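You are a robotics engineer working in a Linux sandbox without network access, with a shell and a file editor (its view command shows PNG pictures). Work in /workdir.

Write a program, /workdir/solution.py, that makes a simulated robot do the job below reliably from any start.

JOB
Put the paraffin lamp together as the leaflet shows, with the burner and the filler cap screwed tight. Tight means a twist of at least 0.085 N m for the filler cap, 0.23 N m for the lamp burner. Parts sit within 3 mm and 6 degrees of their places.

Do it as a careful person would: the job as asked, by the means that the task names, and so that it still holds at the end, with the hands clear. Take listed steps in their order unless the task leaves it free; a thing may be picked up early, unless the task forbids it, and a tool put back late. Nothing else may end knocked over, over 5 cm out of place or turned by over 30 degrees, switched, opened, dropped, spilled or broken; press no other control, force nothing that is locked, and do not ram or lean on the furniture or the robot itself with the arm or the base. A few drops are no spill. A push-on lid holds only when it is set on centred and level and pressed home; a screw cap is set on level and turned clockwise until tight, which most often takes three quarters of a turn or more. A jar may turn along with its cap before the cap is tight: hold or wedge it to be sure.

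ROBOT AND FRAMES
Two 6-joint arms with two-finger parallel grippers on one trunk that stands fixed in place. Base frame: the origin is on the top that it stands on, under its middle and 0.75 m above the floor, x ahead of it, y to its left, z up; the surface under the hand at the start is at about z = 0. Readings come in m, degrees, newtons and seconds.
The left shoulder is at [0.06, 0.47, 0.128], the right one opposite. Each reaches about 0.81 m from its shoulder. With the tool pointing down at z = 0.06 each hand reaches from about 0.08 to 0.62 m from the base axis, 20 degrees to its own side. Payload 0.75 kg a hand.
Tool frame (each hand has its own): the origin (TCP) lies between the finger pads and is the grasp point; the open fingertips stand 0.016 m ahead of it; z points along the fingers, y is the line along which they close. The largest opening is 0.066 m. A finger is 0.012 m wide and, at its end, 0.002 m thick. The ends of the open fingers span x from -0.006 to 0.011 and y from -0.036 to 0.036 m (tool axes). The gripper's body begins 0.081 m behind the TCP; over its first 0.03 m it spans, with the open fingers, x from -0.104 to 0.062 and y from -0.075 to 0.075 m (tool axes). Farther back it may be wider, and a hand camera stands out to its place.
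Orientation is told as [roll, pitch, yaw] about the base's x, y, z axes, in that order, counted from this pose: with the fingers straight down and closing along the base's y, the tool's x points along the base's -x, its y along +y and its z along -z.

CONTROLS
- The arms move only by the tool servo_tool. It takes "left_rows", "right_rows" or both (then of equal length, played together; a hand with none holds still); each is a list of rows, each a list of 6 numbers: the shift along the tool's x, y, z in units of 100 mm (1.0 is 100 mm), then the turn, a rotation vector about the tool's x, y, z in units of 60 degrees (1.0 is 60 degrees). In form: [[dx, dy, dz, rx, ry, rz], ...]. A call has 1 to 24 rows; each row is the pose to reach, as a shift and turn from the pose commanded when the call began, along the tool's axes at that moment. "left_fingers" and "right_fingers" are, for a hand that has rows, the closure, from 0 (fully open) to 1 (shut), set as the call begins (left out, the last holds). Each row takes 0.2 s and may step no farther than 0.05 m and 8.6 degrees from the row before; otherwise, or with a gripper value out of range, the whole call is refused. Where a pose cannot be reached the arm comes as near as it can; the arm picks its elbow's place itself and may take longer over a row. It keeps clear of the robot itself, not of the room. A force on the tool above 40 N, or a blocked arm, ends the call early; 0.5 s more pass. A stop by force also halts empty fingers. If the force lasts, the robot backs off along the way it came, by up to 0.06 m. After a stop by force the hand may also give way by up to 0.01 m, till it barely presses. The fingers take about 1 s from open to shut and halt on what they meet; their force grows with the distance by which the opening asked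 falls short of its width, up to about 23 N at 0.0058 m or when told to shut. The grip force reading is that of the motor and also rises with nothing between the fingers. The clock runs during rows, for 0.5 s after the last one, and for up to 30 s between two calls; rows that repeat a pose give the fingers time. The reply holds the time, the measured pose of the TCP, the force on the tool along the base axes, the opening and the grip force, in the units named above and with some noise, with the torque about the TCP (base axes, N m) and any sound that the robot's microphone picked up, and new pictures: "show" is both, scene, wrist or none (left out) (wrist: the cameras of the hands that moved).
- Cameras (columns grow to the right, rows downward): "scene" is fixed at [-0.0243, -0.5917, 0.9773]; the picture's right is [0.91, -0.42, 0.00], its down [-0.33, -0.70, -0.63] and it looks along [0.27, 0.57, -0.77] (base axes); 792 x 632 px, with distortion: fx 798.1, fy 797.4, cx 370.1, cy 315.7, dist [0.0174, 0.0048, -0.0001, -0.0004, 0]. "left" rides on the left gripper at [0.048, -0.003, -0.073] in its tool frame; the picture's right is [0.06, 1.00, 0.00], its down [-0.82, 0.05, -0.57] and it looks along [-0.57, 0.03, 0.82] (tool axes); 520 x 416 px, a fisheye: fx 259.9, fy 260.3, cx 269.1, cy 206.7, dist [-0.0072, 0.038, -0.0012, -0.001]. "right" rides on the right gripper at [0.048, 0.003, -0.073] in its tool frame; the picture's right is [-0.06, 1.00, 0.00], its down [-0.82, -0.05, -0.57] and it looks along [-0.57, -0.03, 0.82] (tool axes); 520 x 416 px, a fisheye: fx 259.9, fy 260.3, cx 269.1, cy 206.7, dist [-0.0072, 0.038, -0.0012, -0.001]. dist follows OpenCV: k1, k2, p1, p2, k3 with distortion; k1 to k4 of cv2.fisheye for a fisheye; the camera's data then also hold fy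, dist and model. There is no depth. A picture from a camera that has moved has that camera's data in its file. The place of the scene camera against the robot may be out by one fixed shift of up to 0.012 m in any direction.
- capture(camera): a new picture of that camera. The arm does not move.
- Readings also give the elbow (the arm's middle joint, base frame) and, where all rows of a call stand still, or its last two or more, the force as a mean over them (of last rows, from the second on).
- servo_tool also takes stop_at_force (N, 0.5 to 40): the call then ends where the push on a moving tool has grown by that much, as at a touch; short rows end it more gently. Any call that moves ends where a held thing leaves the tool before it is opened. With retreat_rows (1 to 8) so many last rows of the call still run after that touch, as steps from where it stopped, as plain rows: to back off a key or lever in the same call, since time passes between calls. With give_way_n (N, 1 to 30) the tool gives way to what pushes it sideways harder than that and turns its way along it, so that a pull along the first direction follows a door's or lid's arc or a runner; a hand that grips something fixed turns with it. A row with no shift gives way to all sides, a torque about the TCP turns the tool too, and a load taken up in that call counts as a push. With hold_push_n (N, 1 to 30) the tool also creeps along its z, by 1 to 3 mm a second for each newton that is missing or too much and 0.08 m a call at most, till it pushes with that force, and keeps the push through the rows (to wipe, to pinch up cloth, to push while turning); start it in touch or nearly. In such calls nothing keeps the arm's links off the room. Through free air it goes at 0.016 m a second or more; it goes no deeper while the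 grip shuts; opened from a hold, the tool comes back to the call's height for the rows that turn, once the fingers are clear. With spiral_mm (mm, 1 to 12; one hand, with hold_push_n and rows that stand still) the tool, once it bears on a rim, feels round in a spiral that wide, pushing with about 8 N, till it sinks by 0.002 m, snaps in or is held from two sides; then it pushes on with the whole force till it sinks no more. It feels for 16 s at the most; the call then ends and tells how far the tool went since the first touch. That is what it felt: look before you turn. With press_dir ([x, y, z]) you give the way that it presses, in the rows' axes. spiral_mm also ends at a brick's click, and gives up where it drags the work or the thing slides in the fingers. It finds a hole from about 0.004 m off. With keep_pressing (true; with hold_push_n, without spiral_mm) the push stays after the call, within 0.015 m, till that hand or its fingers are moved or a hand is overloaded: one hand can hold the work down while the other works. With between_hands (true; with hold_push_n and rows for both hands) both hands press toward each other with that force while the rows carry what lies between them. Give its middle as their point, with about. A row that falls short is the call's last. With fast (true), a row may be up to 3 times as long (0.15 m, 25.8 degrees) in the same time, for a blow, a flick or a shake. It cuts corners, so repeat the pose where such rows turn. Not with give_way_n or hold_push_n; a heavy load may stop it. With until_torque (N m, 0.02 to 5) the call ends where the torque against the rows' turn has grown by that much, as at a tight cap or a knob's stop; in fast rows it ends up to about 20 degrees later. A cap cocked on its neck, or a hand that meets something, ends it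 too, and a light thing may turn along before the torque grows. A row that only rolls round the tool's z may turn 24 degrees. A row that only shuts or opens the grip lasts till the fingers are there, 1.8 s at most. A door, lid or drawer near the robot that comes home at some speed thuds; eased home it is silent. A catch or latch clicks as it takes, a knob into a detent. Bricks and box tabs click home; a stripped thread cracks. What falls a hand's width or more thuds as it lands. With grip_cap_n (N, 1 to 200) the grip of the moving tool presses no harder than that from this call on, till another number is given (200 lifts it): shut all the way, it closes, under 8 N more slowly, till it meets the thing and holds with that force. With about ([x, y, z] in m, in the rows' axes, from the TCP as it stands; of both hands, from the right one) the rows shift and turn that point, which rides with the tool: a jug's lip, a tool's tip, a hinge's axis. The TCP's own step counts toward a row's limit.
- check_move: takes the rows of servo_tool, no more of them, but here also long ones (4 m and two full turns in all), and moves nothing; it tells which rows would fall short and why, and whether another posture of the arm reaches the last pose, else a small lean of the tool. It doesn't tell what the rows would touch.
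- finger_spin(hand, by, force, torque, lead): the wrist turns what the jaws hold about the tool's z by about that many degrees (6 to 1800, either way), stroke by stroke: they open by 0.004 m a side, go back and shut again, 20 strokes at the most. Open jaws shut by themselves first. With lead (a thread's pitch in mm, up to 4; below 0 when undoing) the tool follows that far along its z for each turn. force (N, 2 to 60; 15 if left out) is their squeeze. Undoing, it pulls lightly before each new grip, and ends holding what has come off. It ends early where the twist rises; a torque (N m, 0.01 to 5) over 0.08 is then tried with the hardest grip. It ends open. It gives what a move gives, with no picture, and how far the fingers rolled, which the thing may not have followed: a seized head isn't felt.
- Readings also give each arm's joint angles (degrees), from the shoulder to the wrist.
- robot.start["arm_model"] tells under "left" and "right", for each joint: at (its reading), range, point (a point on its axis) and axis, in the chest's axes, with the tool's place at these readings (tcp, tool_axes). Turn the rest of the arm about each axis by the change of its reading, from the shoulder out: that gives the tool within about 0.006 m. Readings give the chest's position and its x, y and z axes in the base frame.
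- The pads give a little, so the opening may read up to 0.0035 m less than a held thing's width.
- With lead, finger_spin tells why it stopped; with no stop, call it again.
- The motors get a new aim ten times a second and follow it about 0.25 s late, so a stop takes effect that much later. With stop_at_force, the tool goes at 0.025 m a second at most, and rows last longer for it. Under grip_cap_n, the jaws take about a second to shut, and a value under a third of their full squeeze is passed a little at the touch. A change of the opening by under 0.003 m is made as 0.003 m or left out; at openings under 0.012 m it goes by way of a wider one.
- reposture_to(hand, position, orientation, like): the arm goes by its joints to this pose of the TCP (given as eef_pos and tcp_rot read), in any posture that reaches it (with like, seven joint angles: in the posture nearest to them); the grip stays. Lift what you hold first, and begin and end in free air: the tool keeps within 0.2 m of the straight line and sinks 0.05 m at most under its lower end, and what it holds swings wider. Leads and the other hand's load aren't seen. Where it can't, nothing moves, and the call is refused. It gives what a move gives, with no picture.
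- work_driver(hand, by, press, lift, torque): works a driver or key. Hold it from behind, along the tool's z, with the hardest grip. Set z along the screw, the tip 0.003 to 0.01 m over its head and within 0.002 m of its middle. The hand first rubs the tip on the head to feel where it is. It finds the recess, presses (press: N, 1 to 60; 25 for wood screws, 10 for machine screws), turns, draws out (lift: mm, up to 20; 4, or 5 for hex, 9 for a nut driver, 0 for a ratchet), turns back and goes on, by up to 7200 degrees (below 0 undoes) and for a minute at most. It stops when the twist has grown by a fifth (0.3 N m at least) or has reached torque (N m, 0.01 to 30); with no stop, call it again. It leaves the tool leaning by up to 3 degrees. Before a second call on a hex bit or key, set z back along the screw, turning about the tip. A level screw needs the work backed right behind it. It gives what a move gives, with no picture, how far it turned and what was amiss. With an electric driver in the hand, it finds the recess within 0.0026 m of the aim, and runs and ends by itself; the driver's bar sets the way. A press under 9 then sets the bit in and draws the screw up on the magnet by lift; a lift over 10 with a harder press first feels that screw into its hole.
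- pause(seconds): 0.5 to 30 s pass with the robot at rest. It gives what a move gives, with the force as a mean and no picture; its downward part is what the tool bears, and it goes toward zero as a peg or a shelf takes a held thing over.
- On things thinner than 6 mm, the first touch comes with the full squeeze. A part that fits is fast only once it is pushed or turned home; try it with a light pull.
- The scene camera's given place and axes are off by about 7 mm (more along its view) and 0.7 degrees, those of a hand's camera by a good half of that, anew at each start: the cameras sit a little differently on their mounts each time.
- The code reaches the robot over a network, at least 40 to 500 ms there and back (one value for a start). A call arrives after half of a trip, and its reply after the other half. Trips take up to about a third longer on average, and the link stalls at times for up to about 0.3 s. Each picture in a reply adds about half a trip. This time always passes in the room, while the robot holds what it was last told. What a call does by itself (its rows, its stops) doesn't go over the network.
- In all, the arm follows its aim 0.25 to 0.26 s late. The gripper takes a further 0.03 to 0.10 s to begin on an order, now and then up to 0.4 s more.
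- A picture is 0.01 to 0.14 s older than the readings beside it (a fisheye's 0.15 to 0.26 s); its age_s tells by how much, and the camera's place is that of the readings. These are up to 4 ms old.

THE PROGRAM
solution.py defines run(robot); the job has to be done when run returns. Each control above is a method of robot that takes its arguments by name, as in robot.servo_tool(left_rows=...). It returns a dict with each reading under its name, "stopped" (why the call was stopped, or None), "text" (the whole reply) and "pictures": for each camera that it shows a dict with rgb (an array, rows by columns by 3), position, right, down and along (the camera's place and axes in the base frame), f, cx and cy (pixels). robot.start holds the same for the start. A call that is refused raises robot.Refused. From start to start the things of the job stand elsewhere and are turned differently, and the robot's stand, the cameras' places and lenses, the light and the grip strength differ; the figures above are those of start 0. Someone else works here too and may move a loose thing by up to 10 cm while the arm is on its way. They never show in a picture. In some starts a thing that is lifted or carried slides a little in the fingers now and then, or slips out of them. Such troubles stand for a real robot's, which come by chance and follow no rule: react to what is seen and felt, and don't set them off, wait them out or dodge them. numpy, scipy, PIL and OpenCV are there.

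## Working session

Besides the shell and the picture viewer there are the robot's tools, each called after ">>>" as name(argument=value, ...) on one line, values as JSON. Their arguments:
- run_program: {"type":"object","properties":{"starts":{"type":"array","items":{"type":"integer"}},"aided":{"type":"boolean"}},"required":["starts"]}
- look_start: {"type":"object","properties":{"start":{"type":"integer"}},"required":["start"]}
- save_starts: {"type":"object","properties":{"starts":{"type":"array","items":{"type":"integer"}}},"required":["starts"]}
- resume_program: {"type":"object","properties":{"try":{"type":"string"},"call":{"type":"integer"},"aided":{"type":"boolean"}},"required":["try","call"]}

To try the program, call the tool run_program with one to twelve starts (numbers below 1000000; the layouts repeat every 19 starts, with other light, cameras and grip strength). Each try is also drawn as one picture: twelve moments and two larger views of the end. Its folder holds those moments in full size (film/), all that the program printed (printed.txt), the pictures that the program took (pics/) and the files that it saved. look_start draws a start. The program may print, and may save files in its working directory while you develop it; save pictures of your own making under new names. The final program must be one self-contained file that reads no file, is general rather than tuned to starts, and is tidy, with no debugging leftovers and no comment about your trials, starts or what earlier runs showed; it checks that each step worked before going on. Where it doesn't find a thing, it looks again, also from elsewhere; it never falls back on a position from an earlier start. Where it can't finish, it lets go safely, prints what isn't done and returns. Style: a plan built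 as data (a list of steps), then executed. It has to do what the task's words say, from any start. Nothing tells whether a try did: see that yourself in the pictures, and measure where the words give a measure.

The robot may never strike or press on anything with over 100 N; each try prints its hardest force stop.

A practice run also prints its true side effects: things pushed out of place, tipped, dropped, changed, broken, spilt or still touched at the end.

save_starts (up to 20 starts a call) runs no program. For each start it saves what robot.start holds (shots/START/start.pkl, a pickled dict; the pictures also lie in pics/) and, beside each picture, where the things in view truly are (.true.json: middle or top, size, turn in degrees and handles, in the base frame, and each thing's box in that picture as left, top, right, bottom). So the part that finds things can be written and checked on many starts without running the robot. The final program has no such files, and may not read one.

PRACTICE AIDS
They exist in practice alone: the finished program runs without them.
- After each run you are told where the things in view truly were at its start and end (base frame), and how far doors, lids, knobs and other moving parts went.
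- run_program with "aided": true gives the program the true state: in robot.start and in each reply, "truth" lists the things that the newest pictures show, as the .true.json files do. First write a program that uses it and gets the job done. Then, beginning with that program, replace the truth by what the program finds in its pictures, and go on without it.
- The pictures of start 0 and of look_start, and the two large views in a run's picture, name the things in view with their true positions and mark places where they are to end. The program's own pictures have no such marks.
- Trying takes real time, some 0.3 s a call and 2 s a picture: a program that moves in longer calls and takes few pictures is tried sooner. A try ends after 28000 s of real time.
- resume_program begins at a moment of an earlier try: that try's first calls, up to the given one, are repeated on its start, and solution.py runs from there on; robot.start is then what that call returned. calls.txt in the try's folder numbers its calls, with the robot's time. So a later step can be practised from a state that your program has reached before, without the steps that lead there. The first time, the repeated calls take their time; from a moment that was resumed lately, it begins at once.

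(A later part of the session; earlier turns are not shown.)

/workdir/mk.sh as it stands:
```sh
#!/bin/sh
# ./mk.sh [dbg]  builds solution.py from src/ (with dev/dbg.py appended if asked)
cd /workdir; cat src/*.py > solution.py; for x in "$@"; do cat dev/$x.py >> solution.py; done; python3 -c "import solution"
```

```bash
cd /workdir && cat src/90_skills.py
```

```text
# ---------------------------------------------------------------- the plan

# Heights are in mm. `seat` is where the part's foot ends on the font, `stops` are the heights above the seat at
# which it is lined up on the way down, and `rest` is how far above the seat it stays until it is screwed.
PutOn = namedtuple("PutOn", "part seat stops rest")
# `tips` is the fingertips' height above the part's foot, and `sink` how far they may slide down before they could
# rub on the font. `press` keeps the font from turning (N), and `twist` is the least at which the part is tight (N m).
Screw = namedtuple("Screw", "part seat tips sink press twist")

PLAN = [
    PutOn("filler cap", (52, 0, 109), (26, 15), 5),
    Screw("filler cap", (52, 0, 109), 6, 4, 4, 0.085),
    PutOn("wick", (0, 0, 108), (72, 61, 50, 14), 0),
    PutOn("burner", (0, 0, 108), (72, 48, 37, 13), 4),
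    Screw("burner", (0, 0, 108), 39, 12, 12, 0.23),
    PutOn("flame spreader", (0, 0, 145), (35, 24, 13), 0),
    PutOn("shade ring", (0, 0, 142), (54, 20, 9), 0),
    PutOn("chimney", (0, 0, 142), (54, 20, 9), 0),
    PutOn("shade", (0, 0, 161), (130, 62, 14, 4), 0),
]


class Gauge:
    """Follows the twist while a part is screwed on; the wrist's own friction is what it reads most of the time.

    The part counts as tight once the twist has risen, and then rises again at once in a fresh grip.
    """

    def __init__(self, step):
        self.step, self.press, self.readings = step, step.press, []
        self.turned, self.twist, self.tight = 0.0, 0.0, False

    def stroke(self, arm, span, height):
        """Turn the part, gripped at this height, by up to an angle; returns how far the hand has turned."""
        step, fresh, turned, firm, sunk = self.step, self.twist > 1.1, 0.0, [], 0.0
        arm.press(self.press)
        while span - turned > 2 * DEG and sunk < step.sink:
            stride = 2 if self.twist > 1.1 else 4 if fresh and turned < 10 * DEG else 6 if self.twist > 0.7 else 20
            turn = min(span - turned, stride * DEG)
            self.readings.append(arm.roll(turn))
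            self.twist = (self.readings[-1] - min(np.median(self.readings), 0.08)) / step.twist
            turned, sunk = turned + turn, (height - arm.pose.p[2]) / MM
            firm = firm + [self.twist] if self.twist > 1.1 and sunk < step.sink else []
            if len(firm) > 1 and sum(firm) > 3.2:
                self.tight = fresh and turned < 25 * DEG
                break
        arm.relax()
        self.press = np.clip(self.press + (sunk < step.sink / 2) - (sunk > step.sink), step.press - 3, step.press + 1)
        self.turned += turned
        return turned


class Fitter:
    """Carries out the steps of the plan."""

    PATIENCE = 6

    def __init__(self, robot):
        self.room = Room(robot)
        self.belief, self.lamp = self.room.belief, self.room.lamp
        self.grip, self.origin, self.tried = None, None, []
        self.mishaps = Trouble, robot.Refused, np.linalg.LinAlgError

    def seat(self, step, height=0.0):
        return self.lamp.pose * Pose((step.seat + EZ * height) * MM)

    def misfit(self, step, part, height):
        """How far the part is beside and above a height over its seat (mm), and how much it leans (degrees)."""
        pose = self.seat(step, height).inv() * part.pose
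        return norm(pose.p[:2]) / MM, pose.p[2] / MM, angle(pose.z, EZ) / DEG

    def see(self, views, body, shift, turn):
        """Follow a body that may have moved a little (mm, degrees) in these pictures."""
        if body is self.lamp:
            self.belief.loosen(body, spread([shift, shift, 0.1], [0.1, 0.1, turn]))
        else:
            self.belief.loosen(body, spread(shift, turn, body.state.R @ body.middle))
        support = self.room.fit(views, body)
        if support is not None and support < 0.3:
            self.belief.loosen(body, spread([5, 5, 1] if body is self.lamp else 4, [1, 1, 5] if body is self.lamp else 6))
            support = self.room.fit(views, body)
        if not support or support < 0.3:
            raise Trouble(f"the {body.name} isn't where it should be")

    def pick(self, carry):
        room, part, arm, grip = self.room, carry.part, carry.arm, carry.grip
        planned = part.pose
        hold = planned.inv() * carry.taking
        room.go(arm, arm.solve(backed(carry.taking, LOOK_BACK)), grip.width + PLAY)
        for back in (25 * MM, 0):
            view = room.view(arm)
            room.fit([view], room.board)
            room.check(view)
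            self.see([view], part, 1, 0.5)
            if norm(part.pose.p - planned.p) > 15 * MM:
                raise Trouble(f"the {part.name} has moved")
            goal = backed(aligned(planned, part.pose) * hold, back)
            arm.glide(goal)
        arm.settle(goal, MM)
        arm.shut(part.squeeze)
        if not -5 * MM < arm.opening - grip.width < 3 * MM:
            raise Trouble(f"the fingers missed the {part.name}")
        seen, self.origin = arm.pose.inv() * part.pose, part.pose
        part.state, part.parent, arm.held, self.grip = aligned(seen, grip.tool.inv()), arm, part, grip
        self.belief.reset(part, spread(1.5, 2, PADS - part.state.p))
        arm.glide(arm.pose.shifted(EZ * carry.start.lift), learn=False)
        self.see([room.view(arm)], part, 0.5, 1)

    def steer(self, arm, pose, settle=True):
        """Bring the held part onto this pose."""
        goal = aligned(arm.held.pose, pose) * arm.held.state.inv()
        arm.glide(goal, 0.3 if norm(goal.p - arm.pose.p) > 25 * MM else 0.12, learn=False)
        if settle:
            arm.settle(goal)

    def release(self, arm, onto=None):
        part = arm.held
        arm.relax()
        arm.open(self.grip.width + PLAY)
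        part.state, part.parent, arm.held = (onto.pose.inv() if onto else Pose()) * part.pose, onto, None
        self.belief.reset(part, spread(1.2, 1.5, part.state.R @ part.middle))
        arm.glide(backed(arm.pose, 15 * MM), 0.15, learn=False)
        arm.glide(backed(arm.pose, 45 * MM), 0.5)

    def leave(self, carry):
        """Set the held part down on the table."""
        room, arm, part = self.room, carry.arm, carry.part
        room.go(arm, arm.solve(carry.leaving.shifted(EZ * LIFT)))
        for height in (8 * MM, -1.5 * MM):
            view = room.view(arm)
            room.fit([view], room.board)
            with suppress(Trouble):
                self.see([view], part, 0.5, 1)
            self.steer(arm, carry.end.pose.shifted(EZ * height), height > 0)
        self.release(arm)
        self.see([room.view(arm)], part, 2, 2)
        self.belief.reset(part, resting(part, room.board, 3))

    def watch(self, arm, postures, target):
        """Have the other hand look on from the side, or else the scene camera; returns the eyes to use."""
        room, other = self.room, self.room.other(arm)
        try:
            room.go(other, vantage(room, other, arm, postures + [arm.q], target), WIDEST)
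        except Trouble:
            room.visit(other, PARK)
            return [arm, None]
        return [arm, other]

    def look(self, eyes, part, shift=0.5):
        views = [self.room.view(eye) for eye in eyes]
        self.see(views, self.lamp, shift, shift)
        self.see(views, part, shift, 1.5 * shift)

    def lower(self, step, arm, eyes, aside):
        """Lead the held part down onto its seat; tells whether it went in."""
        part = arm.held
        for height in step.stops:
            self.steer(arm, self.seat(step, height).shifted(aside), False)
            for _ in range(3):
                self.look(eyes, part)
                beside, above, lean = self.misfit(step, part, height)
                if above > 5 and height < step.stops[0]:
                    return False
                self.steer(arm, self.seat(step, height).shifted(aside))
                if beside < 2 and lean < 2.5:
                    break
        for last in (False, False, True):
            self.steer(arm, self.seat(step, step.rest - 2.5).shifted(aside), False)
            self.look(eyes, part)
            if last or self.misfit(step, part, 0)[0] < 1.5:
                return self.sits(step, part, step.rest)
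            self.steer(arm, self.seat(step, step.rest + 3).shifted(aside))

    def sits(self, step, part, height):
        beside, above, lean = self.misfit(step, part, height)
        return beside < 2.8 and above < 3 and lean < max(4.5, 0.11 / part.solids[0].size)

    def choose(self, step, part):
        """The next carry, and whether it ends on the seat; a part that is hemmed in is first given room."""
        planner, above = Planner(self.room, part, self.tried), self.seat(step, step.stops[0]).p[2]
        start = Site(planner, part.pose, max(LIFT, above - part.pose.p[2]) if part.pose.p[2] > 0.08 else LIFT)
        seat = Site(planner, self.seat(step, step.rest), (step.stops[0] - step.rest) * MM)
        cost, carry = planner.toward(start, seat)
        if cost == np.inf:
            near = [other for other in self.room.parts.values()
                    if other.state and gaps(part.pose(part.points), placed([other])).min() < 0.09]
            cost, carry = cheapest([(0, other) for other in near],
                                   lambda _, other: Planner(self.room, other, self.tried).aside())
        if cost == np.inf:
            raise Trouble(f"no hand can bring the {part.name} to its place")
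        self.tried += [carry.taking, carry.leaving]
        return carry, carry.end is seat

    def put_on(self, step):
        room, part = self.room, self.room.parts[step.part]
        for _ in range(6):
            room.park()
            if not part.state:
                raise Trouble(f"the {part.name} is not in sight")
            view = room.view()
            room.fit([view], room.board)
            room.check(view)
            carry, last = self.choose(step, part)
            self.pick(carry)
            if last:
                return self.insert(step, part, carry)
            self.leave(carry)
        raise Trouble(f"the {part.name} doesn't come to hand")

    def insert(self, step, part, carry):
        room, arm = self.room, carry.arm
        ways = carry.end.ways(carry.leaving)
        hover = aligned(ways[1] * part.state, self.seat(step, step.stops[0] + 5)) * part.state.inv()
        room.go(arm, arm.solve(hover if arm.solve(hover) is not None else ways[1]))
        self.see([room.view(arm), room.view()], self.lamp, 1.5, 1.5)
        eyes = self.watch(arm, [arm.solve(ways[i], 8 * DEG) for i in (1, 0, 2)], self.seat(step, step.stops[1]).p)
        self.look(eyes, part, 1)
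        for aside in ([0, 0, 0], [0, 0, 0], [0.8, 0, 0], [-0.4, 0.7, 0], [-0.4, -0.7, 0]):
            if self.lower(step, arm, eyes, np.array(aside) * MM):
                break
            arm.glide(arm.pose.shifted(EZ * (self.seat(step, step.stops[0]).p - part.pose.p)), learn=False)
        else:
            raise Trouble(f"the {part.name} doesn't go in")
        self.release(arm, self.lamp)
        self.look(eyes, part)
        if not self.sits(step, part, step.rest):
            raise Trouble(f"the {part.name} doesn't sit right")
        if not step.rest:
            self.join(part)

    def join(self, part):
        """From now on the part belongs to the lamp."""
        pose = part.state
        self.lamp.solids = self.lamp.solids + [solid.moved(aligned(pose, Pose(pose.p))) for solid in part.solids]
        del self.room.parts[part.name]

    def stroke(self, step, part, width):
        """The arm that can turn the part farthest in one go, and the tool's poses on the seat, 5 degrees apart."""
        best = None, []
        for arm in self.room.arms:
            space, holds, last = self.room.space(arm, but=[part], beside=[]), [], None
            for heading in np.arange(720, 0, -5) * DEG:
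                hold = Pose(EZ * (step.tips + 15.5) * MM, rz(heading) @ DOWN)
                q = arm.solve(self.seat(step, 5) * hold)
                if q is None or space.clearance(q, width)[0] < 6 * MM or holds and travel(q, last) > 0.03:
                    holds = []
                else:
                    holds, last = holds + [hold], q
                    best = (arm, holds) if len(best[1]) < len(holds) < 52 else best
        if len(best[1]) < 9:
            raise Trouble(f"no hand can turn the {part.name}")
        return best

    def screw(self, step):
        room, part = self.room, self.room.parts[step.part]
        if not part.parent or self.misfit(step, part, 0)[0] > 6:
            self.put_on(PLAN[PLAN.index(step) - 1])
        width = part.pinches[0, 2]
        arm, holds = self.stroke(step, part, width + 10 * MM)
        postures = [arm.solve(self.seat(step, 5) * hold) for hold in holds]
        eyes = self.watch(arm, [postures[0], postures[len(holds) // 2], *postures[::-4]], self.seat(step, 15).p)
        room.go(arm, arm.solve(self.seat(step, 45) * holds[0]), width + 10 * MM)
        gauge = Gauge(step)
        while not gauge.tight:
            self.look(eyes, part)
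            if gauge.turned > 1700 * DEG:
                raise Trouble(f"the {part.name} doesn't get tight")
            goal = self.seat(step, np.clip(self.misfit(step, part, 0)[1], 0, 7)) * holds[0]
            arm.glide(goal)
            arm.settle(goal, 0.7 * MM)
            arm.shut(part.squeeze)
            if abs(arm.opening - width) > 4 * MM:
                raise Trouble(f"the fingers missed the {part.name}")
            turned = gauge.stroke(arm, 5 * DEG * (len(holds) - 1), goal.p[2])
            arm.open(width + 10 * MM)
            self.belief.loosen(part, spread([0.1, 0.1, 1], 0))
            if not gauge.tight:
                arm.roll(-turned)
        arm.glide(backed(arm.pose, 45 * MM), learn=False)
        self.look(eyes, part)
        if not self.sits(step, part, 0):
            raise Trouble(f"the {part.name} is stuck before its seat")
        self.join(part)

    def lose(self, arm, step):
        """Take a part that has slipped from the fingers to lie right below them."""
        part, arm.held = arm.held, None
        if part.name == step.part and self.misfit(step, part, 0)[0] < 8:
            part.state, part.parent = Pose(step.seat * np.array(MM)), self.lamp
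        else:
            part.state, part.parent = set_down(part, part.pose.R, part.pose(part.middle), self.room.board), None

    def let_go(self, step):
        """Set down what is held, and draw the hands back and up."""
        room = self.room
        for arm in room.arms:
            arm.sync()
        for arm in room.arms:
            if arm.held and arm.opening < max(self.grip.width - 9.5 * MM, 0.5 * MM):
                self.lose(arm, step)
            if arm.held:
                room.update(self.lamp)
                room.rise(arm)
                room.visit(room.other(arm), PARK)
                carry = Planner(room, arm.held, self.tried).rest_for(arm, self.grip, self.origin)
                self.tried.append(carry.leaving)
                self.leave(carry)
            if room.clutter and room.space(arm).clearance(arm.q, arm.opening)[0] < 10 * MM:
                arm.open(max(arm.opening + PLAY / 2, self.grip.width + PLAY if self.grip else 0))
                with suppress(Trouble):
                    arm.glide(backed(arm.pose, 50 * MM), learn=False)
            room.rise(arm)

    def run(self):
        """Do the steps in their order, looking afresh after any trouble; returns those left undone."""
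        room, todo, troubles, lost = self.room, list(PLAN), 0, True
        while todo and troubles < self.PATIENCE:
            step = todo[0]
            try:
                if lost:
                    self.let_go(step)
                    room.locate()
                    lost = False
                (self.screw if isinstance(step, Screw) else self.put_on)(step)
                todo, troubles, self.tried = todo[1:], 0, []
            except self.mishaps as trouble:
                print(f"{step.part}: {trouble}")
                troubles, lost = troubles + 1, True
        for _ in range(3):
            with suppress(*self.mishaps):
                self.let_go(step)
                room.park()
                break
        return todo


def run(robot):
    todo = Fitter(robot).run()
    for step in todo:
        print(f"Not done: {'screw tight' if isinstance(step, Screw) else 'put on'} the {step.part}")
    if not todo:
        print("The lamp is put together.")
```

```bash
cd /workdir && cat src/60_arm.py src/70_room.py
```

```text
# ---------------------------------------------------------------- moving an arm

class Trouble(Exception):
    """A step did not go as planned."""


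class Arm(Kinematics):
    """An arm with its readings; its moves make up for the sag and friction of the joints."""

    STIFFNESS = np.array([2.5, 4, 5.5, 1.2, 2, 0.25]) / DEG

    def __init__(self, robot, side, listener):
        self.robot, self.side, self.listener = robot, side, listener
        model = robot.start["arm_model"][side]
        signs = np.array([-1, 1, 1, -1, 1, -1.0]) if model["axis"][0][2] < 0 else np.ones(6)
        super().__init__(np.array(model["point"][1]) + np.round(robot.start["chest position"], 3), signs)
        self.take(robot.start)
        self.camera = Body("camera", [], self.reading.inv() * camera_pose(robot.start["pictures"][side]), self)
        self.mirror = np.array([1, np.sign(self.shoulder[1]), 1])
        self.aim, self.way, self.learned = self.q, np.zeros(6), np.zeros((2, 6))
        self.held = None

    def take(self, reply):
        self.reply, self.opening = reply, reply[self.side + "_opening"]
        self.reading = Pose(reply[self.side + "_eef_pos"],
                            Rotation.from_euler("xyz", reply[self.side + "_tcp_rot"], degrees=True).as_matrix() @ DOWN)
        coarse = np.delete(reply[self.side + "_joint angles"], 2) * DEG
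        fine = self.solve_read(self.reading)
        self.q = fine if fine is not None and np.abs(fine - coarse).max() < 0.4 * DEG else coarse

    def sync(self):
        """Command the pose that the arm has, so that the command is known."""
        here, read = self.q, [list(self.reply[self.side + name]) for name in ("_eef_pos", "_tcp_rot", "_joint angles")]
        with suppress(self.robot.Refused):
            self.listener(self.robot.reposture_to(hand=self.side, position=read[0], orientation=read[1], like=read[2]))
        self.aim, self.way, self.learned = here, np.zeros(6), np.zeros((2, 6))

    def send(self, aims, width=None, **options):
        """Command these joint angles, one row each."""
        if width is not None:
            options[self.side + "_fingers"] = float(np.clip(1 - width / WIDEST, 0, 1))
        aims = np.vstack([np.linspace(a, b, int(norm(self.read(a).to(self.read(b))[3:]) / (8 * DEG)) + 2)[1:]
                          for a, b in pairwise([self.aim, *aims])])
        for part in np.array_split(aims, (len(aims) + 23) // 24):
            start = self.read(self.aim).inv()
            steps = [start * self.read(aim) for aim in part]
            rows = [np.r_[step.p * 10, log(step.R) / DEG / 60].tolist() for step in steps]
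            reply = self.robot.servo_tool(**{self.side + "_rows": rows}, **options)
            self.listener(reply)
            self.aim = part[-1]
            if reply["stopped"] or "out of reach" in reply["text"]:
                self.sync()
                raise Trouble(f"the {self.side} arm stopped: {reply['stopped'] or 'out of reach'}")

    def lead(self, q, way):
        """How far the command must lie beyond q for joints that move this way."""
        load = self.gravity(q)
        sag = np.array([0, 0.15 + 0.13 * load[1], 0.4, 0, 0.6 * load[4], 0]) * DEG
        drag = np.array([0.16, 0.25 + 0.1 * abs(load[1]), 0.45, 0.12, 0.22, 0.17]) * DEG
        return way * drag - sag + self.learned[0] + way * self.learned[1]

    def follow(self, path, pace=1.0, learn=True, **options):
        """Go through these joint readings; pace 1 is about 0.13 m/s."""
        stations = [self.q]
        for q in path:
            span = np.abs(q - stations[-1])
            size = max(span @ [0.6, 0.6, 0.45, 0.15, 0.2, 0] / (32 * MM), norm(span) / (5 * DEG))
            stations += list(np.linspace(stations[-1], q, int(size / pace) + 2)[1:])
        if pace > 0.3:
            stations[-1:] = [stations[-1] + (stations[-2] - stations[-1]) * left for left in (0.4, 0.1, 0)]
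        aims, last = [], self.q
        for q in stations[1:]:
            moves = np.abs(q - last) > 0.03 * DEG
            self.way, last = np.where(moves, np.sign(q - last), self.way), np.where(moves, q, last)
            aims.append(q + self.lead(q, self.way))
        self.send(aims + aims[-1:], **options)
        if learn:
            miss = np.clip(path[-1] - self.q, -0.5 * DEG, 0.5 * DEG)
            self.learned += [0.35 * miss, 0.3 * miss * self.way]

    def glide(self, goal, pace=0.3, **options):
        """Move the tool along a straight line."""
        start = self.pose
        way = start.to(goal)
        parts = np.linspace(0, 1, int(max(norm(way[:3]) / (15 * MM), norm(way[3:]) / (4 * DEG))) + 2)[1:]
        path = [self.solve(start.nudged(way * part), slack=3 * DEG) for part in parts]
        if any(q is None for q in path) or np.abs(np.diff([self.q] + path, axis=0)).max() > 30 * DEG:
            raise Trouble(f"the {self.side} arm can't go straight on")
        self.follow(path, pace, **options)

    def settle(self, goal, within=0.6 * MM):
        """Try again till the tool is at its goal; the height counts for less."""
        for attempt in range(7):
            if norm(self.reply[self.side + "_ft_force"]) > 27:
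                raise Trouble(f"something is in the {self.side} hand's way")
            miss = self.pose.to(goal)
            if norm(miss[:2]) < within and abs(miss[2]) < 1.5 * MM and norm(miss[3:]) < 0.6 * DEG:
                return
            self.glide(goal, learn=attempt < 3)

    def solids(self, q=None):
        chain = self.true_chain(self.q if q is None else q)
        return finger_solids(chain[0], self.opening) + link_solids(*chain)

    def fingers(self):
        lines = [(FINGER_LINES + EY * self.opening / 2) * [1, side, 1] for side in (-1, 1)]
        return Body("fingers", [Lines(np.vstack(lines))], Pose(), self)

    def open(self, width):
        self.send([self.aim] * 3, width)

    def shut(self, force):
        self.send([self.aim] * 7, 0, grip_cap_n=force)

    def press(self, force):
        """Bear straight down from where the tool rests."""
        tool, at, axes = self.chain(self.q)
        torque = np.cross(axes, tool.p - at) @ (-force * EZ)
        self.way = np.r_[np.clip(torque[:5] / 0.5, -1, 1), self.way[5]]
        aim = np.r_[(self.q + self.lead(self.q, self.way) + torque / self.STIFFNESS)[:5], self.aim[5]]
        self.send([*np.linspace(self.aim, aim, 5)[1:], aim])

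    def relax(self):
        """Stop pushing, and stay."""
        self.way = np.zeros(6)
        self.send(np.linspace(self.aim, self.q + self.lead(self.q, self.way), 4)[1:])

    def roll(self, turn):
        """Turn the tool about its z; returns the twist (N m) that then holds against a clockwise turn."""
        end = self.aim + np.eye(6)[5] * self.signs[5] * turn
        self.way[5] = np.sign(end[5] - self.aim[5])
        self.send([end, end])
        return self.reply[self.side + "_moment"][2]


# ---------------------------------------------------------------- keeping clear

@cache
def body_points():
    return np.vstack([solid.surface(16 * MM) for solid in PALM]), LINKS[0].surface(25 * MM)


def travel(a, b):
    """About how far the hand moves between two postures."""
    return np.abs(b - a) @ [0.45, 0.45, 0.4, 0.15, 0.2, 0.08]


class Space:
    """What one arm must keep clear of."""

    def __init__(self, arm, solids, clutter, floor=0.0):
        self.arm, self.solids, self.clutter, self.floor = arm, solids, clutter, floor
        self.middles = np.array([pose(solid.middle) for solid, pose in solids])
        self.reaches = np.square([solid.size + 45 * MM for solid, _ in solids])

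    def clearance(self, q, opening, load=np.zeros((0, 3))):
        """The room left between the arm with its load (points on the tool) and the solids, and the clutter."""
        chain, (palm, forearm), near = self.arm.true_chain(q), body_points(), np.vstack([fingers_at(opening), load])
        lower, upper = link_solids(*chain)[len(PALM):][:2]
        X = np.vstack([chain[0](near), chain[0](palm), lower[1](forearm)])
        spare = np.repeat([0, 8 * MM, 12 * MM], [len(near), len(palm), len(forearm)])
        close = np.square(X).sum(1) - 2 * self.middles @ X.T < (self.reaches - np.square(self.middles).sum(1))[:, None]
        room = min((X[:, 2] - spare).min() - self.floor, gaps(X[:-len(forearm):2], [upper]).min() - 8 * MM, 33 * MM)
        for (solid, pose), some in zip(self.solids, close):
            if some.any():
                room = min(room, (solid.distance(pose.local(X[some])) - spare[some]).min())
        low = X[X[:, 2] < 0.12]
        return np.array([room, self.clutter.distance(low).min() if self.clutter and len(low) else 1])

    def route(self, goal, opening, load):
        """Joint readings that lead to the goal with room to spare, from two trees that grow toward each other."""
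        ends, random = np.array([self.arm.q, goal]), np.random.default_rng(0)
        tight = np.array([self.clearance(q, opening, load) for q in ends]) - 1.5 * MM
        if tight[1, 0] < -1.5 * MM:
            raise Trouble(f"no room there for the {self.arm.side} arm")

        def advance(a, b):
            for q in np.linspace(a, b, int(travel(a, b) / 0.02) + 2)[1:]:
                need = np.minimum((tight + 0.08 * travel(ends, q)[:, None]).min(0), [25 * MM, 10 * MM])
                if np.any(self.clearance(q, opening, load) < need):
                    return a
                a = q
            return b

        def shortened(path):
            for _ in range(50 * (len(path) > 2)):
                i, j = np.sort(random.choice(len(path) - 1, 2, replace=False))
                a, b = (path[k] + random.choice([k > i, random.uniform()]) * (path[k + 1] - path[k]) for k in (i, j))
                if advance(a, b) is b:
                    path = [*path[:i + 1], a, b, *path[j + 1:]]
            return [b for a, b in pairwise(path) if travel(a, b) > 1e-6]

        if advance(ends[0], goal) is goal:
            return [goal]
        trees = [[end] for end in ends[:, None]]
        for count in range(2500):
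            grown, other = trees[count % 2], trees[1 - count % 2]
            around = grown[random.integers(len(grown))][-1]
            aim = np.clip(random.normal(around, random.uniform(5, 45) * DEG), LOW, HIGH)
            for tree in (grown, other):
                path = tree[travel(np.array([path[-1] for path in tree]), aim).argmin()]
                aim = advance(path[-1], aim)
                if travel(path[-1], aim) == 0:
                    break
                tree.append(np.vstack([path, aim]))
            if travel(grown[-1][-1], other[-1][-1]) == 0:
                return shortened([*trees[0][-1], *trees[1][-1][-2::-1]])
        raise Trouble(f"no free way for the {self.arm.side} arm")


# ---------------------------------------------------------------- the room

Station = namedtuple("Station", "place heading lean")
PARK = Station((0.26, 0.5, 0.31), 0, 0)
SURVEYS = [[PARK, Station((0.13, 0.21, 0.28), 0, -13), Station((0.3, 0.21, 0.29), 0, -4),
            Station((0.42, 0.2, 0.3), 0, 6)],
           [Station((0.33, 0.36, 0.3), -100, 5), Station((0.17, 0.12, 0.31), -35, 10),
            Station((0.4, 0.25, 0.3), -40, 15), Station((0.22, 0.2, 0.28), 70, 0)]]


class Room:
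    """The robot, and what it believes about the things around it."""

    def __init__(self, robot):
        self.robot, self.belief, self.clutter = robot, Belief(), None
        self.arms = [Arm(robot, side, self.hear) for side in ("left", "right")]
        self.scene = Body("camera", [], camera_pose(robot.start["pictures"]["scene"]))
        self.belief.reset(self.scene, spread(7, 0.7))
        for arm in self.arms:
            self.belief.reset(arm, np.diag(arm.SPREAD ** 2))
            self.belief.reset(arm.camera, spread([4, 3, 4.5], 0.35))
        self.board, self.leaflet, self.lamp = Body("board", BOARD), Part("leaflet", LEAFLET, (0,)), Part("font", FONT, (0,))
        self.holder = Body("holder", HOLDER, Pose(), self.board)
        self.parts = make_parts()
        self.fixtures = [(solid, Pose()) for solid in POST]
        self.fixtures += [(KEEP_OUT, Pose(arm.shoulder * [1, 1, 0])) for arm in self.arms]
        self.first_view = self.view(picture=robot.start["pictures"]["scene"])

    def hear(self, reply):
        for arm in self.arms:
            before = arm.q
            arm.take(reply)
            self.belief.fade(arm, np.exp(-norm(arm.q - before) / (60 * DEG)))

    def other(self, arm):
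        return self.arms[arm is self.arms[0]]

    def things(self, *but):
        bodies = [self.board, self.holder, self.leaflet, self.lamp, *self.parts.values()] if self.board.state else []
        return [body for body in bodies if body.state and (body.parent or body).state is not None and body not in but]

    def space(self, arm, but=(), beside=None):
        """What is in this arm's way, with the other arm in each of some postures (or as it stands)."""
        other = self.other(arm)
        solids = placed(self.things(arm.held, *but)) + self.fixtures
        for q in [other.q] if beside is None else beside:
            solids += other.solids(q)[:-2]
        return Space(arm, solids, self.clutter, 0.0 if self.clutter else 0.2)

    def go(self, arm, goal, width=None):
        """Move an arm to these joint readings, around whatever is in its way."""
        if goal is None:
            raise Trouble(f"out of the {arm.side} arm's reach")
        if np.abs(goal - arm.q).max() > 2 * DEG:
            load = arm.held.state(arm.held.points[::3]) if arm.held else np.zeros((0, 3))
            arm.follow(self.space(arm).route(goal, max(arm.opening, width or 0), load), width=width)
        elif width:
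            arm.open(width)

    def visit(self, arm, station):
        axes = tool_axes(station.heading * arm.mirror[1] * DEG, station.lean * DEG)
        q = arm.solve(Pose(station.place * arm.mirror, axes))
        if q is not None and station is not PARK and self.space(arm).clearance(q, WIDEST)[0] < 20 * MM:
            raise Trouble("no room to look from there")
        self.go(arm, q, None if arm.held or arm.opening > WIDEST - 3 * MM else WIDEST)

    def rise(self, arm):
        """Lift a hand that is down among the things, if there is room straight above."""
        if arm.pose.p[2] < 0.18:
            with suppress(Trouble):
                self.go(arm, arm.solve(arm.pose.shifted(EZ * (0.22 - arm.pose.p[2]))))

    def park(self):
        for arm in sorted(self.arms, key=lambda arm: -arm.pose.p[2]):
            self.visit(arm, PARK)

    def view(self, arm=None, picture=None):
        """A new picture from an arm's camera, or else the scene's."""
        name = arm.side if arm else "scene"
        view = View(picture or self.robot.capture(camera=name)["pictures"][name], arm.camera if arm else self.scene)
        if arm and arm.opening > WIDEST - 3 * MM and not self.clutter:
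            self.belief.fit([view], arm.fingers(), least=0.55)
        solids = [(solid, Pose()) for solid in POST]
        for each in self.arms:
            solids += each.solids()[:len(FINGERS)] + each.solids()[len(FINGERS) + len(PALM) * (each is arm):]
        view.screen(solids)
        return view

    def fit(self, views, body, least=0.3):
        return self.belief.fit(views, body, self.things(), least)

    def survey(self, stations):
        """Pictures from the scene camera and from both hands, each camera placed by the board's edges."""
        views = [self.view()]
        if not self.board.state:
            self.board.state = find_board(views + [self.first_view])
            self.belief.reset(self.board, spread([20, 20, 0.2], [0.02, 0.02, 2]))
            views.append(self.first_view)
        self.fit(views, self.board)
        for arm in self.arms:
            for station in stations:
                try:
                    self.visit(arm, station)
                except Trouble:
                    continue
                views.append(self.view(arm))
                self.fit(views[-1:], self.board)
                views[-1].freeze()
            self.visit(arm, PARK)
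        for view in views:
            view.freeze()
            belief = Belief()
            belief.reset(view.camera, spread(3, 0.2))
            belief.fit([view], self.board, self.things())
        return views

    def locate(self):
        """Find the font, the leaflet and the parts, from further places if one is missing.

        A part that was left on the font counts as still there unless it shows elsewhere.
        """
        self.park()
        views, parts = [], list(self.parts.values())
        seated = {part: part.state for part in parts if part.parent}
        for stations in SURVEYS:
            views += self.survey(stations)
            evidence = Evidence(views, self.board, [self.holder])
            evidence.assign([self.leaflet])
            evidence.assign([self.lamp])
            if self.lamp.state:
                evidence.assign(parts)
                if all(part.state for part in parts):
                    break
        self.clutter = evidence.clutter()
        if not self.lamp.state:
            raise Trouble("the font is not in sight")
        for part in parts:
            if part.state and part.pose.p[2] > 0.11:
                part.state, part.parent = self.lamp.pose.inv() * part.pose, self.lamp
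            elif not part.state and part in seated:
                part.state, part.parent = seated[part], self.lamp
        for body in self.things(self.board, self.holder, self.leaflet):
            self.belief.reset(body, resting(body, self.board, 3))

    def update(self, body):
        """Look for a body that may have been moved, from where the cameras are."""
        views = [self.view(arm) for arm in (None, *self.arms)]
        sure, pose = Evidence(views, self.board, [self.holder]).find(body)
        if sure > Evidence.SURE and norm(pose.p - body.pose.p) > 8 * MM:
            body.state = pose

    def check(self, view):
        """Make sure that no thing has left the place where this picture should show it."""
        maps = tint_maps(view, self.board)
        for body in self.things(self.board, self.holder, self.leaflet) if maps else ():
            match = colours(view, maps, body, self.things())
            if not body.parent and len(match) > 15 and match.mean() < -0.6:
                trial, belief = body.at(body.pose), Belief()
                belief.reset(trial, resting(trial, self.board, 4))
                if (belief.fit([view], trial, self.things(body), 0) or 1) < 0.35:
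                    raise Trouble(f"the {body.name} has moved")
```

```bash
cd /workdir && cat src/80_planner.py src/55_parts.py; cat dev/dbg.py
```

```text
# ---------------------------------------------------------------- choosing how to carry a part

Carry = namedtuple("Carry", "part arm grip taking leaving start end")
NO_WAY = np.inf, None
LOOK_BACK, LIFT = 90 * MM, 40 * MM


def strain(q):
    """How awkward a posture is; infinite beyond the joints' limits."""
    room = np.minimum(q - LOW, HIGH - q)
    if room.min() < 0:
        return np.inf
    return np.square(np.maximum(1 - room / (15 * DEG), 0)).sum() + 0.15 * abs(q[3]) + 0.05 * abs(q[5])


def cheapest(options, refine):
    """The cheapest (cost, result) that `refine` makes of some options, each led by a bound on its cost."""
    best = NO_WAY
    for option in sorted(options, key=lambda option: option[0]):
        if option[0] >= best[0]:
            break
        best = min(best, refine(*option), key=lambda result: result[0])
    return best


class Site:
    """A pose at which a part is taken or left, after or before a straight lift."""

    def __init__(self, planner, pose, lift=LIFT):
        part, self.spaces, self.tried = planner.part, planner.spaces, planner.tried
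        self.pose, self.lift = pose, lift
        self.spokes = [(solid, part.pose) for solid in part.solids if not isinstance(solid, Lathe)]
        self.turns = [Pose(R=rz(np.arctan2(pose.R[2, 1], pose.R[2, 0]) + turn * DEG)) for turn in range(0, 360, 15)]
        self.options, self.holds = cache(self.options), {}

    def ways(self, tool):
        return [tool, tool.shifted(EZ * self.lift), backed(tool, LOOK_BACK), backed(tool, 45 * MM), backed(tool, 15 * MM)]

    def options(self, arm, grip):
        """The tool's poses with this grip that the arm seems to reach, each with a bound on its cost."""
        options = []
        for turn in self.turns:
            tool = self.pose * turn * grip.tool
            cost, worst = 0.5 * (angle(tool.z, -EZ) / (45 * DEG)) ** 2, 0
            cost += sum(norm(tool.p - old.p) < 20 * MM and np.abs(tool.R - old.R).max() < 0.4 for old in self.tried)
            for pose in self.ways(tool)[:3]:
                q = arm.solve_read(pose.shifted(-arm.state[6:9])) if tool.z[2] < 0.1 and worst < np.inf else None
                worst = np.inf if q is None else max(worst, strain(q - arm.state[:6]))
            if worst < np.inf:
                options.append((cost + worst, tool))
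        return options

    def bound(self, arm, grip):
        options = [self.holds[arm, grip]] if (arm, grip) in self.holds else self.options(arm, grip)
        return min((cost for cost, _ in options), default=np.inf)

    def hold(self, arm, grip):
        """The cheapest of those poses that is clear of everything."""
        opening = grip.width + PLAY

        def refine(cost, tool):
            if gaps(tool(fingers_at(opening)), self.spokes).min() < 4 * MM:
                return NO_WAY
            rooms = []
            for pose in self.ways(tool):
                q = arm.solve(pose)
                if q is None:
                    return NO_WAY
                rooms.append(self.spaces[arm].clearance(q, opening))
                if rooms[-1][0] < (4 if rooms[1:] else 2) * MM:
                    return NO_WAY
            room, clutter = np.min(rooms[1:], 0)
            cramped = max(1 - rooms[0][0] / (7 * MM), 0) + max(1 - room / (14 * MM), 0)
            return cost + 2 * cramped + 60 * max(5 * MM - clutter, 0), tool

        if (arm, grip) not in self.holds:
            self.holds[arm, grip] = cheapest(self.options(arm, grip), refine)
        return self.holds[arm, grip]


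class Planner:
    """Finds the hand and the grip that bring a part to its seat, if need be by way of rests on the table.

    It prefers other poses of the tool than those already tried.
    """

    DETOUR = 2.5

    def __init__(self, room, part, tried=()):
        self.room, self.part, self.tried = room, part, tried
        self.spaces = {arm: room.space(arm, but=[part], beside=[]) for arm in room.arms}
        self.carry = cache(self.carry)

    def carry(self, start, end):
        def refine(_, arm, grip):
            cost, taking = start.hold(arm, grip)
            more, leaving = end.hold(arm, grip) if taking else NO_WAY
            return cost + more + grip.cost, Carry(self.part, arm, grip, taking, leaving, start, end)

        options = [(start.bound(arm, grip), arm, grip) for arm, grip in product(self.room.arms, self.part.grips)]
        return cheapest([(cost + end.bound(arm, grip) + grip.cost, arm, grip)
                         for cost, arm, grip in options if cost < np.inf], refine)

    def spots(self, radius):
        """Roomy places on level ground, well apart from each other."""
        room, X = self.room, grid((0.12, -0.3, 0.03), 0.02, (20, 36, 1)).reshape(-1, 3)
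        solids = placed(room.things(room.board, self.part)) + room.fixtures
        free = np.min([gaps(X + EZ * up, solids) for up in (0, 0.05)] + [room.clutter.distance(X)], 0) - radius
        inside = np.min(np.array([0.15, 0.37]) - np.abs(room.board.pose.local(X)[:, :2]), 1)
        merit = np.where((np.abs(inside) > radius + 10 * MM) & (free > 15 * MM),
                         np.minimum(free, 0.06) - 0.1 * norm(X[:, :2] - [0.28, 0.05]), -1)
        spots = []
        while merit.max() > -1 and len(spots) < 6:
            spots.append(X[merit.argmax()])
            merit[norm(X - spots[-1]) < 0.11] = -1
        return spots

    def rests(self, tilts):
        part, sites = self.part, []
        for tilt in tilts:
            spots = self.spots(norm(((part.points - part.middle) @ ry(tilt * DEG).T)[:, :2]).max())
            turns = [rz(heading * DEG) @ ry(tilt * DEG) for heading in range(0, 360, 45 if tilt % 180 else 360)]
            sites += [Site(self, set_down(part, R, spot, self.room.board)) for spot in spots for R in turns]
        return sites

    def toward(self, start, seat):
        """The cost of the best way to the seat, and its first carry."""
        best, upright = self.carry(start, seat), self.rests([0])
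        lying = self.rests([tilt for tilt in self.part.tilts if tilt % 180][:1])
        for detours in ([(rest,) for rest in upright], [(rest,) for rest in lying], product(lying, upright)):
            for rests in detours:
                cost = self.DETOUR * sum(2 - rest.pose.z[2] for rest in rests)
                if best[0] < cost + 2.5:
                    break
                for a, b in pairwise([start, *rests, seat]):
                    cost += self.carry(a, b)[0] if cost < best[0] else np.inf
                if cost < best[0]:
                    best = cost, self.carry(start, rests[0])[1]
        return best

    def aside(self):
        """The cost of the best carry to a roomy place, upright or as the part lies, and that carry."""
        start, lies = Site(self, self.part.pose), angle(self.part.pose.z, EZ) / DEG
        sites = self.rests({0, min(self.part.tilts, key=lambda tilt: abs(tilt - lies))})
        options = [(1 - site.pose.z[2], site) for site in sites if norm(site.pose.p - start.pose.p) > 0.07]
        return cheapest(options, lambda cost, site: (cost + self.carry(start, site)[0], self.carry(start, site)[1]))

    def rest_for(self, arm, grip, origin):
        """The carry that leaves a part that is already held: upright, where it was taken, or lying."""
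        def refine(cost, site):
            more, leaving = site.hold(arm, grip)
            return cost + more, Carry(self.part, arm, grip, None, leaving, None, site)

        options = [(2 - 2 * site.pose.z[2], site) for site in self.rests(self.part.tilts)]
        cost, carry = cheapest(options + [(1, Site(self, origin))], refine)
        if cost == np.inf:
            raise Trouble(f"no place to leave the {self.part.name}")
        return carry


def vantage(room, arm, worker, postures, target):
    """Joint readings from which an arm sees the target from the side while the worker takes these postures."""
    space, mount = room.space(arm, beside=postures), arm.camera.state
    blinds = [pair for q in postures[:2] for pair in worker.solids(q)]
    across = unit((target - (worker.tool(postures[1]) * worker.camera.state).p) * [1, 1, 0])
    probes = target + 15 * MM * np.vstack([np.eye(3), -np.eye(3)])

    def refine(cost, tool):
        q, eye = arm.solve(tool), tool(mount.p)
        if q is None or np.any(space.clearance(q, WIDEST) < [22 * MM, 10 * MM]):
            return NO_WAY
        rays = unit(probes - eye)
        hidden = [solid.hit(pose.local(eye), rays @ pose.R) < norm(probes - eye) for solid, pose in blinds]
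        return cost + 3 * np.any(hidden, 0).mean(), q

    options = []
    for heading, lean, distance in product(np.arange(0, 360, 12) * DEG, (12, 27, 42), (0.2, 0.23, 0.27, 0.32)):
        R = tool_axes(heading, lean * DEG)
        tool = Pose(target - R @ (mount.p + mount.z * distance), R)
        q = arm.solve_read(tool)
        if q is not None:
            cost = strain(q) / 2 + travel(arm.q, q) / 4 + 12 * distance - lean / 60
            options.append((cost + 1.5 * (rz(heading)[:, 0] @ across) ** 2, tool))
    return cheapest(options, refine)[1]


# ---------------------------------------------------------------- the parts, and how to hold them

Grip = namedtuple("Grip", "tool width cost")
PLAY = 12 * MM


@cache
def finger_points():
    """Points of the shut fingers, and the side to which each one opens."""
    points = [(side, solid.surface(6 * MM if solid.corners[:, 2].max() > 0 else 12 * MM)) for side, solid in FINGERS]
    return np.vstack([X for _, X in points]), np.concatenate([[side] * len(X) for side, X in points])


def fingers_at(opening):
    X, sides = finger_points()
    return X + np.outer(sides, EY * min(opening, WIDEST) / 2)


class Part(Body):
    """A loose thing, with the tilts (degrees) at which it can rest and the force (N) to hold it with.

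    Its pinches, the best first, tell where the pads may lie: off its axis, above its foot, and how far apart (mm).
    """

    def __init__(self, name, solids, tilts, squeeze=0, pinches=()):
        super().__init__(name, solids)
        self.tilts, self.squeeze, self.pinches = tilts, squeeze, np.array(pinches) * MM

    @cached_property
    def grips(self):
        """The tool's poses on the part at which only the pads touch it."""
        grips, solids = [], [(solid, Pose()) for solid in self.solids if isinstance(solid, Lathe)]
        for (rank, (aside, height, width)), lean in product(enumerate(self.pinches), np.arange(-180, 180, 11.25)):
            R = tool_axes(0, lean * DEG)
            tool = Pose([0, aside, height] - R @ PADS, R)
            shut = tool(fingers_at(width + 4 * MM))
            coming = np.vstack([backed(tool, way)(fingers_at(width + PLAY)) for way in np.arange(8) * 10 * MM])
            if gaps(shut, solids).min() > 0.8 * MM and gaps(coming, solids).min() > 1.5 * MM:
                grips.append(Grip(tool, width, 0.15 * rank + 0.25 * (lean / 45) ** 2))
        return grips


def make_parts():
    return {part.name: part for part in (
        Part("filler cap", CAP, (0, 90, 180), 21, [(0, 5.5, 24.4), (0, 8, 24.4)]),
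        Part("wick", WICK, (0, 90, 180), 11, [(0, 40, 29.8), (0, 27, 29.8)]),
        Part("burner", BURNER, (0, 74, 108, 180), 22, [(0, 42.5, 57.6), (0, 45, 57.6), (0, 14, 50.6)]),
        Part("flame spreader", SPREADER, (0, 90, 180), 14, [(0, 26, 24)]),
        Part("shade ring", RING, (0, 180), 200, [(65.8, 14, 10), (-65.8, 14, 10)]),
        Part("chimney", CHIMNEY, (0, 96, 180), 15, [(0, 112, 39.2), (0, 88, 39.2), (0, 44, 57.6), (0, 8, 50)]),
        Part("shade", SHADE, (0, 180), 200, [(0, 70, 59.6), (0, 72.5, 59.6)]))}


# ================================================================ DEBUG (not part of the final program)
import time, pickle, os, resource
np.set_printoptions(precision=1, suppress=True, linewidth=200)
DBG = dict(n=0, t0=time.time(), truth={}, room=None, calls=0, tag='')
TRUE = {'font': 'lamp font', 'filler cap': 'filler cap', 'wick': 'round wick', 'burner': 'lamp burner', 'flame spreader': 'flame spreader', 'shade ring': 'shade ring', 'chimney': 'lamp chimney', 'shade': 'opal lamp shade', 'board': 'lamp board', 'leaflet': 'paraffin lamp leaflet'}
def say(*a): print('[%d c%d %.0fs]' % (time.time() - DBG['t0'], DBG['calls'], DBG['room'].arms[0].reply['clock'] if DBG['room'] else 0), *a, flush=True)
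def _draw(im, uv, col):
    for a in uv:
        if np.isfinite(a).all() and abs(a).max() < 3000: cv2.circle(im, (int(((a[0] + .5) * 1.5 - .5) * 16), int(((a[1] + .5) * 1.5 - .5) * 16)), 9, col, -1, cv2.LINE_AA, 4)
def _over(v, bodies, others):
    im = cv2.resize(np.uint8(255 * (np.clip(v.rgb[..., ::-1] - 12, 0, 255) / 255) ** .75), None, fx=1.5, fy=1.5, interpolation=cv2.INTER_CUBIC)
    for b in bodies:
        o = Outline(v, b, others, 3)
        if len(o.X):
            o.locate(Belief()); e, w = o.nearest(1.); _draw(im, o.uv[w > .3], (0, 255, 0)); _draw(im, o.uv[w <= .3], (0, 0, 255))
    return im[::-1, ::-1].copy() if v.fisheye else cv2.resize(im, (780, 624))
def _save(views, bodies, tag):
    os.makedirs('ov', exist_ok=True); DBG['n'] += 1
    cv2.imwrite('ov/%03d_%s.jpg' % (DBG['n'], tag.replace(' ', '_')), np.hstack([_over(v, bodies, DBG['room'].things()) for v in views]))
    return DBG['n']
def _terr(b):
    t, r = DBG['truth'].get(TRUE.get(b.name)), DBG['room']
    if not t or not b.state or 'lamp board' not in DBG['truth']: return ''
    c = b.pose(b.middle if b.name != 'font' else [0, 0, .0825])
    return 'terr %s tilt %.0f/%s' % ((c - t['centre'] - (r.board.pose.p - DBG['truth']['lamp board']['centre']) * [1, 1, 0]) * 1e3, angle(b.pose.z, EZ) / DEG, '%s yaw %s' % (t.get('tilt'), t.get('yaw', t.get('turn'))))
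def _wrap(cls, name, after=None, before=None):
    f = getattr(cls, name)
    def g(self, *a, **k):
        if before: before(self, *a, **k)
        r = f(self, *a, **k)
        if after: after(self, r, *a, **k)
        return r
    setattr(cls, name, g)
class _Spy:
    """Logs all replies; with REPLAY=(folder, n) the first n replies come from that log."""
    def __init__(s, r):
        s._r = r; s.start = r.start; s.Refused = r.Refused; s.old = []
        if REPLAY:
            with open(REPLAY[0] + '/replies.pkl', 'rb') as f:
                s.start = pickle.load(f)
                try:
                    while len(s.old) < REPLAY[1]: s.old.append(f.tell()); pickle.load(f)
                except EOFError: pass
            s.f = open(REPLAY[0] + '/replies.pkl', 'rb')
        s.log = open('replies.pkl', 'wb'); pickle.dump(s.start, s.log)
        DBG['truth'].update({t['name']: t for t in s.start.get('truth') or []})
    def __getattr__(s, n):
        def f(**k):
            if DBG['calls'] < len(s.old):
                s.f.seek(s.old[DBG['calls']]); n0, k0, r = pickle.load(s.f)
                if n0 != n or k0.keys() != k.keys(): say('DIVERGED', n0, n); raise SystemExit
            else:
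                try: r = getattr(s._r, n)(**k)
                except s.Refused as e: r = str(e)
            DBG['calls'] += 1; pickle.dump((n, k, r), s.log); s.log.flush()
            if isinstance(r, str): raise s.Refused(r)
            DBG['truth'].update({t['name']: t for t in r.get('truth') or []})
            if r.get('stopped'): say('STOPPED', n, r['stopped'])
            x = [l for l in r['text'].split('\n') if l and not l.startswith(('left_', 'right_', 'chest', 'clock', 'stopped', 'stops so far')) and 'joints allow' not in l and n != 'capture']
            if x: say('TEXT', n, x)
            return r
        return f
REPLAY = None
Fitter.PATIENCE = 3
_wrap(Room, '__init__', lambda s, r, *a: DBG.update(room=s))
def _fit(s, r, views, body, least=.3):
    DBG['sup'] = r
    if body.name == 'board': DBG.setdefault('bs', []).append(-1 if r is None else r)
_wrap(Room, 'fit', _fit)
def _located(s, r):
    say('LOCATED board', s.board.pose.p * 1e3, np.array(DBG.pop('bs', [])) * 10, 'mem', resource.getrusage(0).ru_maxrss // 1000)
    for b in [s.leaflet, s.lamp, *s.parts.values()]: print('    ', b.name, b.state and b.pose(b.middle) * 1e3, _terr(b))
_wrap(Room, 'locate', _located)
def _assigned(s, r, wanted):
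    if len(wanted) > 1 or wanted and wanted[0].name not in ('leaflet', 'font'):
        V = list(s.tints); os.makedirs('ov', exist_ok=True); DBG['n'] += 1
        P = [cv2.resize(_over(v, s.known + [s.board], s.known), (520, 416)) for v in V]; P += [0 * P[0]] * (-len(P) % 4)
        cv2.imwrite('ov/%03d_survey.jpg' % DBG['n'], np.vstack([np.hstack(P[i:i + 4]) for i in range(0, len(P), 4)]))
_wrap(Evidence, 'assign', _assigned)
_see = Fitter.see
def see(s, views, body, shift, turn):
    p = body.pose
    try: _see(s, views, body, shift, turn)
    finally:
        n = _save(views, [b for b in {body, s.lamp} if b.state], body.name) if body is not s.lamp or (DBG['sup'] or 0) < .3 else 0
        d = p.to(body.pose)
        say('  see', body.name, '#%d' % n, 'sup %.2f' % (DBG['sup'] or -1), 'moved', d[:3] * 1e3, '%.1f' % (angle(p.z, body.pose.z) / DEG), _terr(body))
Fitter.see = see
_wrap(Fitter, 'misfit', lambda s, r, st, p, h: say('  misfit at', h, np.array(r), s.seat(st, h).local(p.pose.p)[:2] * 1e3))
def _chosen(s, r, step, part):
    c = r[0]; say('CARRY', c.part.name, c.arm.side, 'grip z %.0f beta %.0f' % (c.grip.tool(PADS)[2] * 1e3, np.arctan2(c.grip.tool.z[0], -c.grip.tool.z[2]) / DEG), 'cost %.1f+%.1f' % (c.start.hold(c.arm, c.grip)[0], c.end.hold(c.arm, c.grip)[0]), 'to seat' if r[1] else 'to rest %s %s' % (c.end.pose.p * 1e3, c.end.pose.z), 'q', c.arm.solve(c.taking) / DEG, c.arm.solve(c.leaving) / DEG)
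_wrap(Fitter, 'choose', _chosen, lambda s, a, b: say('plan', b.name))
_wrap(Arm, 'relax', lambda s, r: DBG.get('tw') and say('  TW', *DBG.pop('tw')))
_wrap(Arm, 'shut', lambda s, r, f: say('  shut', s.side, s.opening * 1e3, s.reply[s.side + '_gripper_force']))
_wrap(Arm, 'settle', lambda s, r, g, *a: say('  settled', s.pose.to(g)[:3] * 1e3, '%.1f' % (norm(s.pose.to(g)[3:]) / DEG)))
_wrap(Arm, 'roll', lambda s, r, t: t > 0 and DBG.setdefault('tw', []).append('%.0f:%.2f:%.1f' % (t / DEG, r, (s.pose.p[2] - DBG['z0']) * 1e3)))
_wrap(Arm, 'press', None, lambda s, f: (DBG.update(z0=s.pose.p[2]), say('  press', f)))
_wrap(Space, 'route', lambda s, r, *a: len(r) > 1 and say('  route', s.arm.side, len(r)))
_wrap(Fitter, 'watch', lambda s, r, a, p, t: say('WATCH', r[1] and ((r[1].camera.pose.p - t) * 1e3, r[1].q / DEG), 'own', (a.camera.pose.p - t) * 1e3))
_wrap(Fitter, 'stroke', lambda s, r, *a: say('STROKE', r[0].side, 5 * len(r[1]) - 5))
_wrap(Fitter, 'join', lambda s, r, p: say('JOINED', p.name, *[(t['centre'], t['tilt'], t['yaw']) for t in (DBG['truth'].get(TRUE[p.name]), DBG['truth'].get('lamp font')) if t]))
_wrap(Fitter, 'let_go', None, lambda s, st: say('LET GO'))
_run = run
def run(robot):
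    import sys
    out = sys.stdout; sys.stdout = open('log.txt', 'w')
    try: _run(_Spy(robot))
    finally:
        sys.stdout.flush(); sys.stdout = out
        print(''.join(l[:150] for l in open('log.txt') if not l.startswith(('[', ' '))))
    say('END mem', resource.getrusage(0).ru_maxrss // 1000, 'cpu %.0f' % time.process_time())
```

```bash
cd /workdir && ./mk.sh dbg
```

```text
(no output)
```

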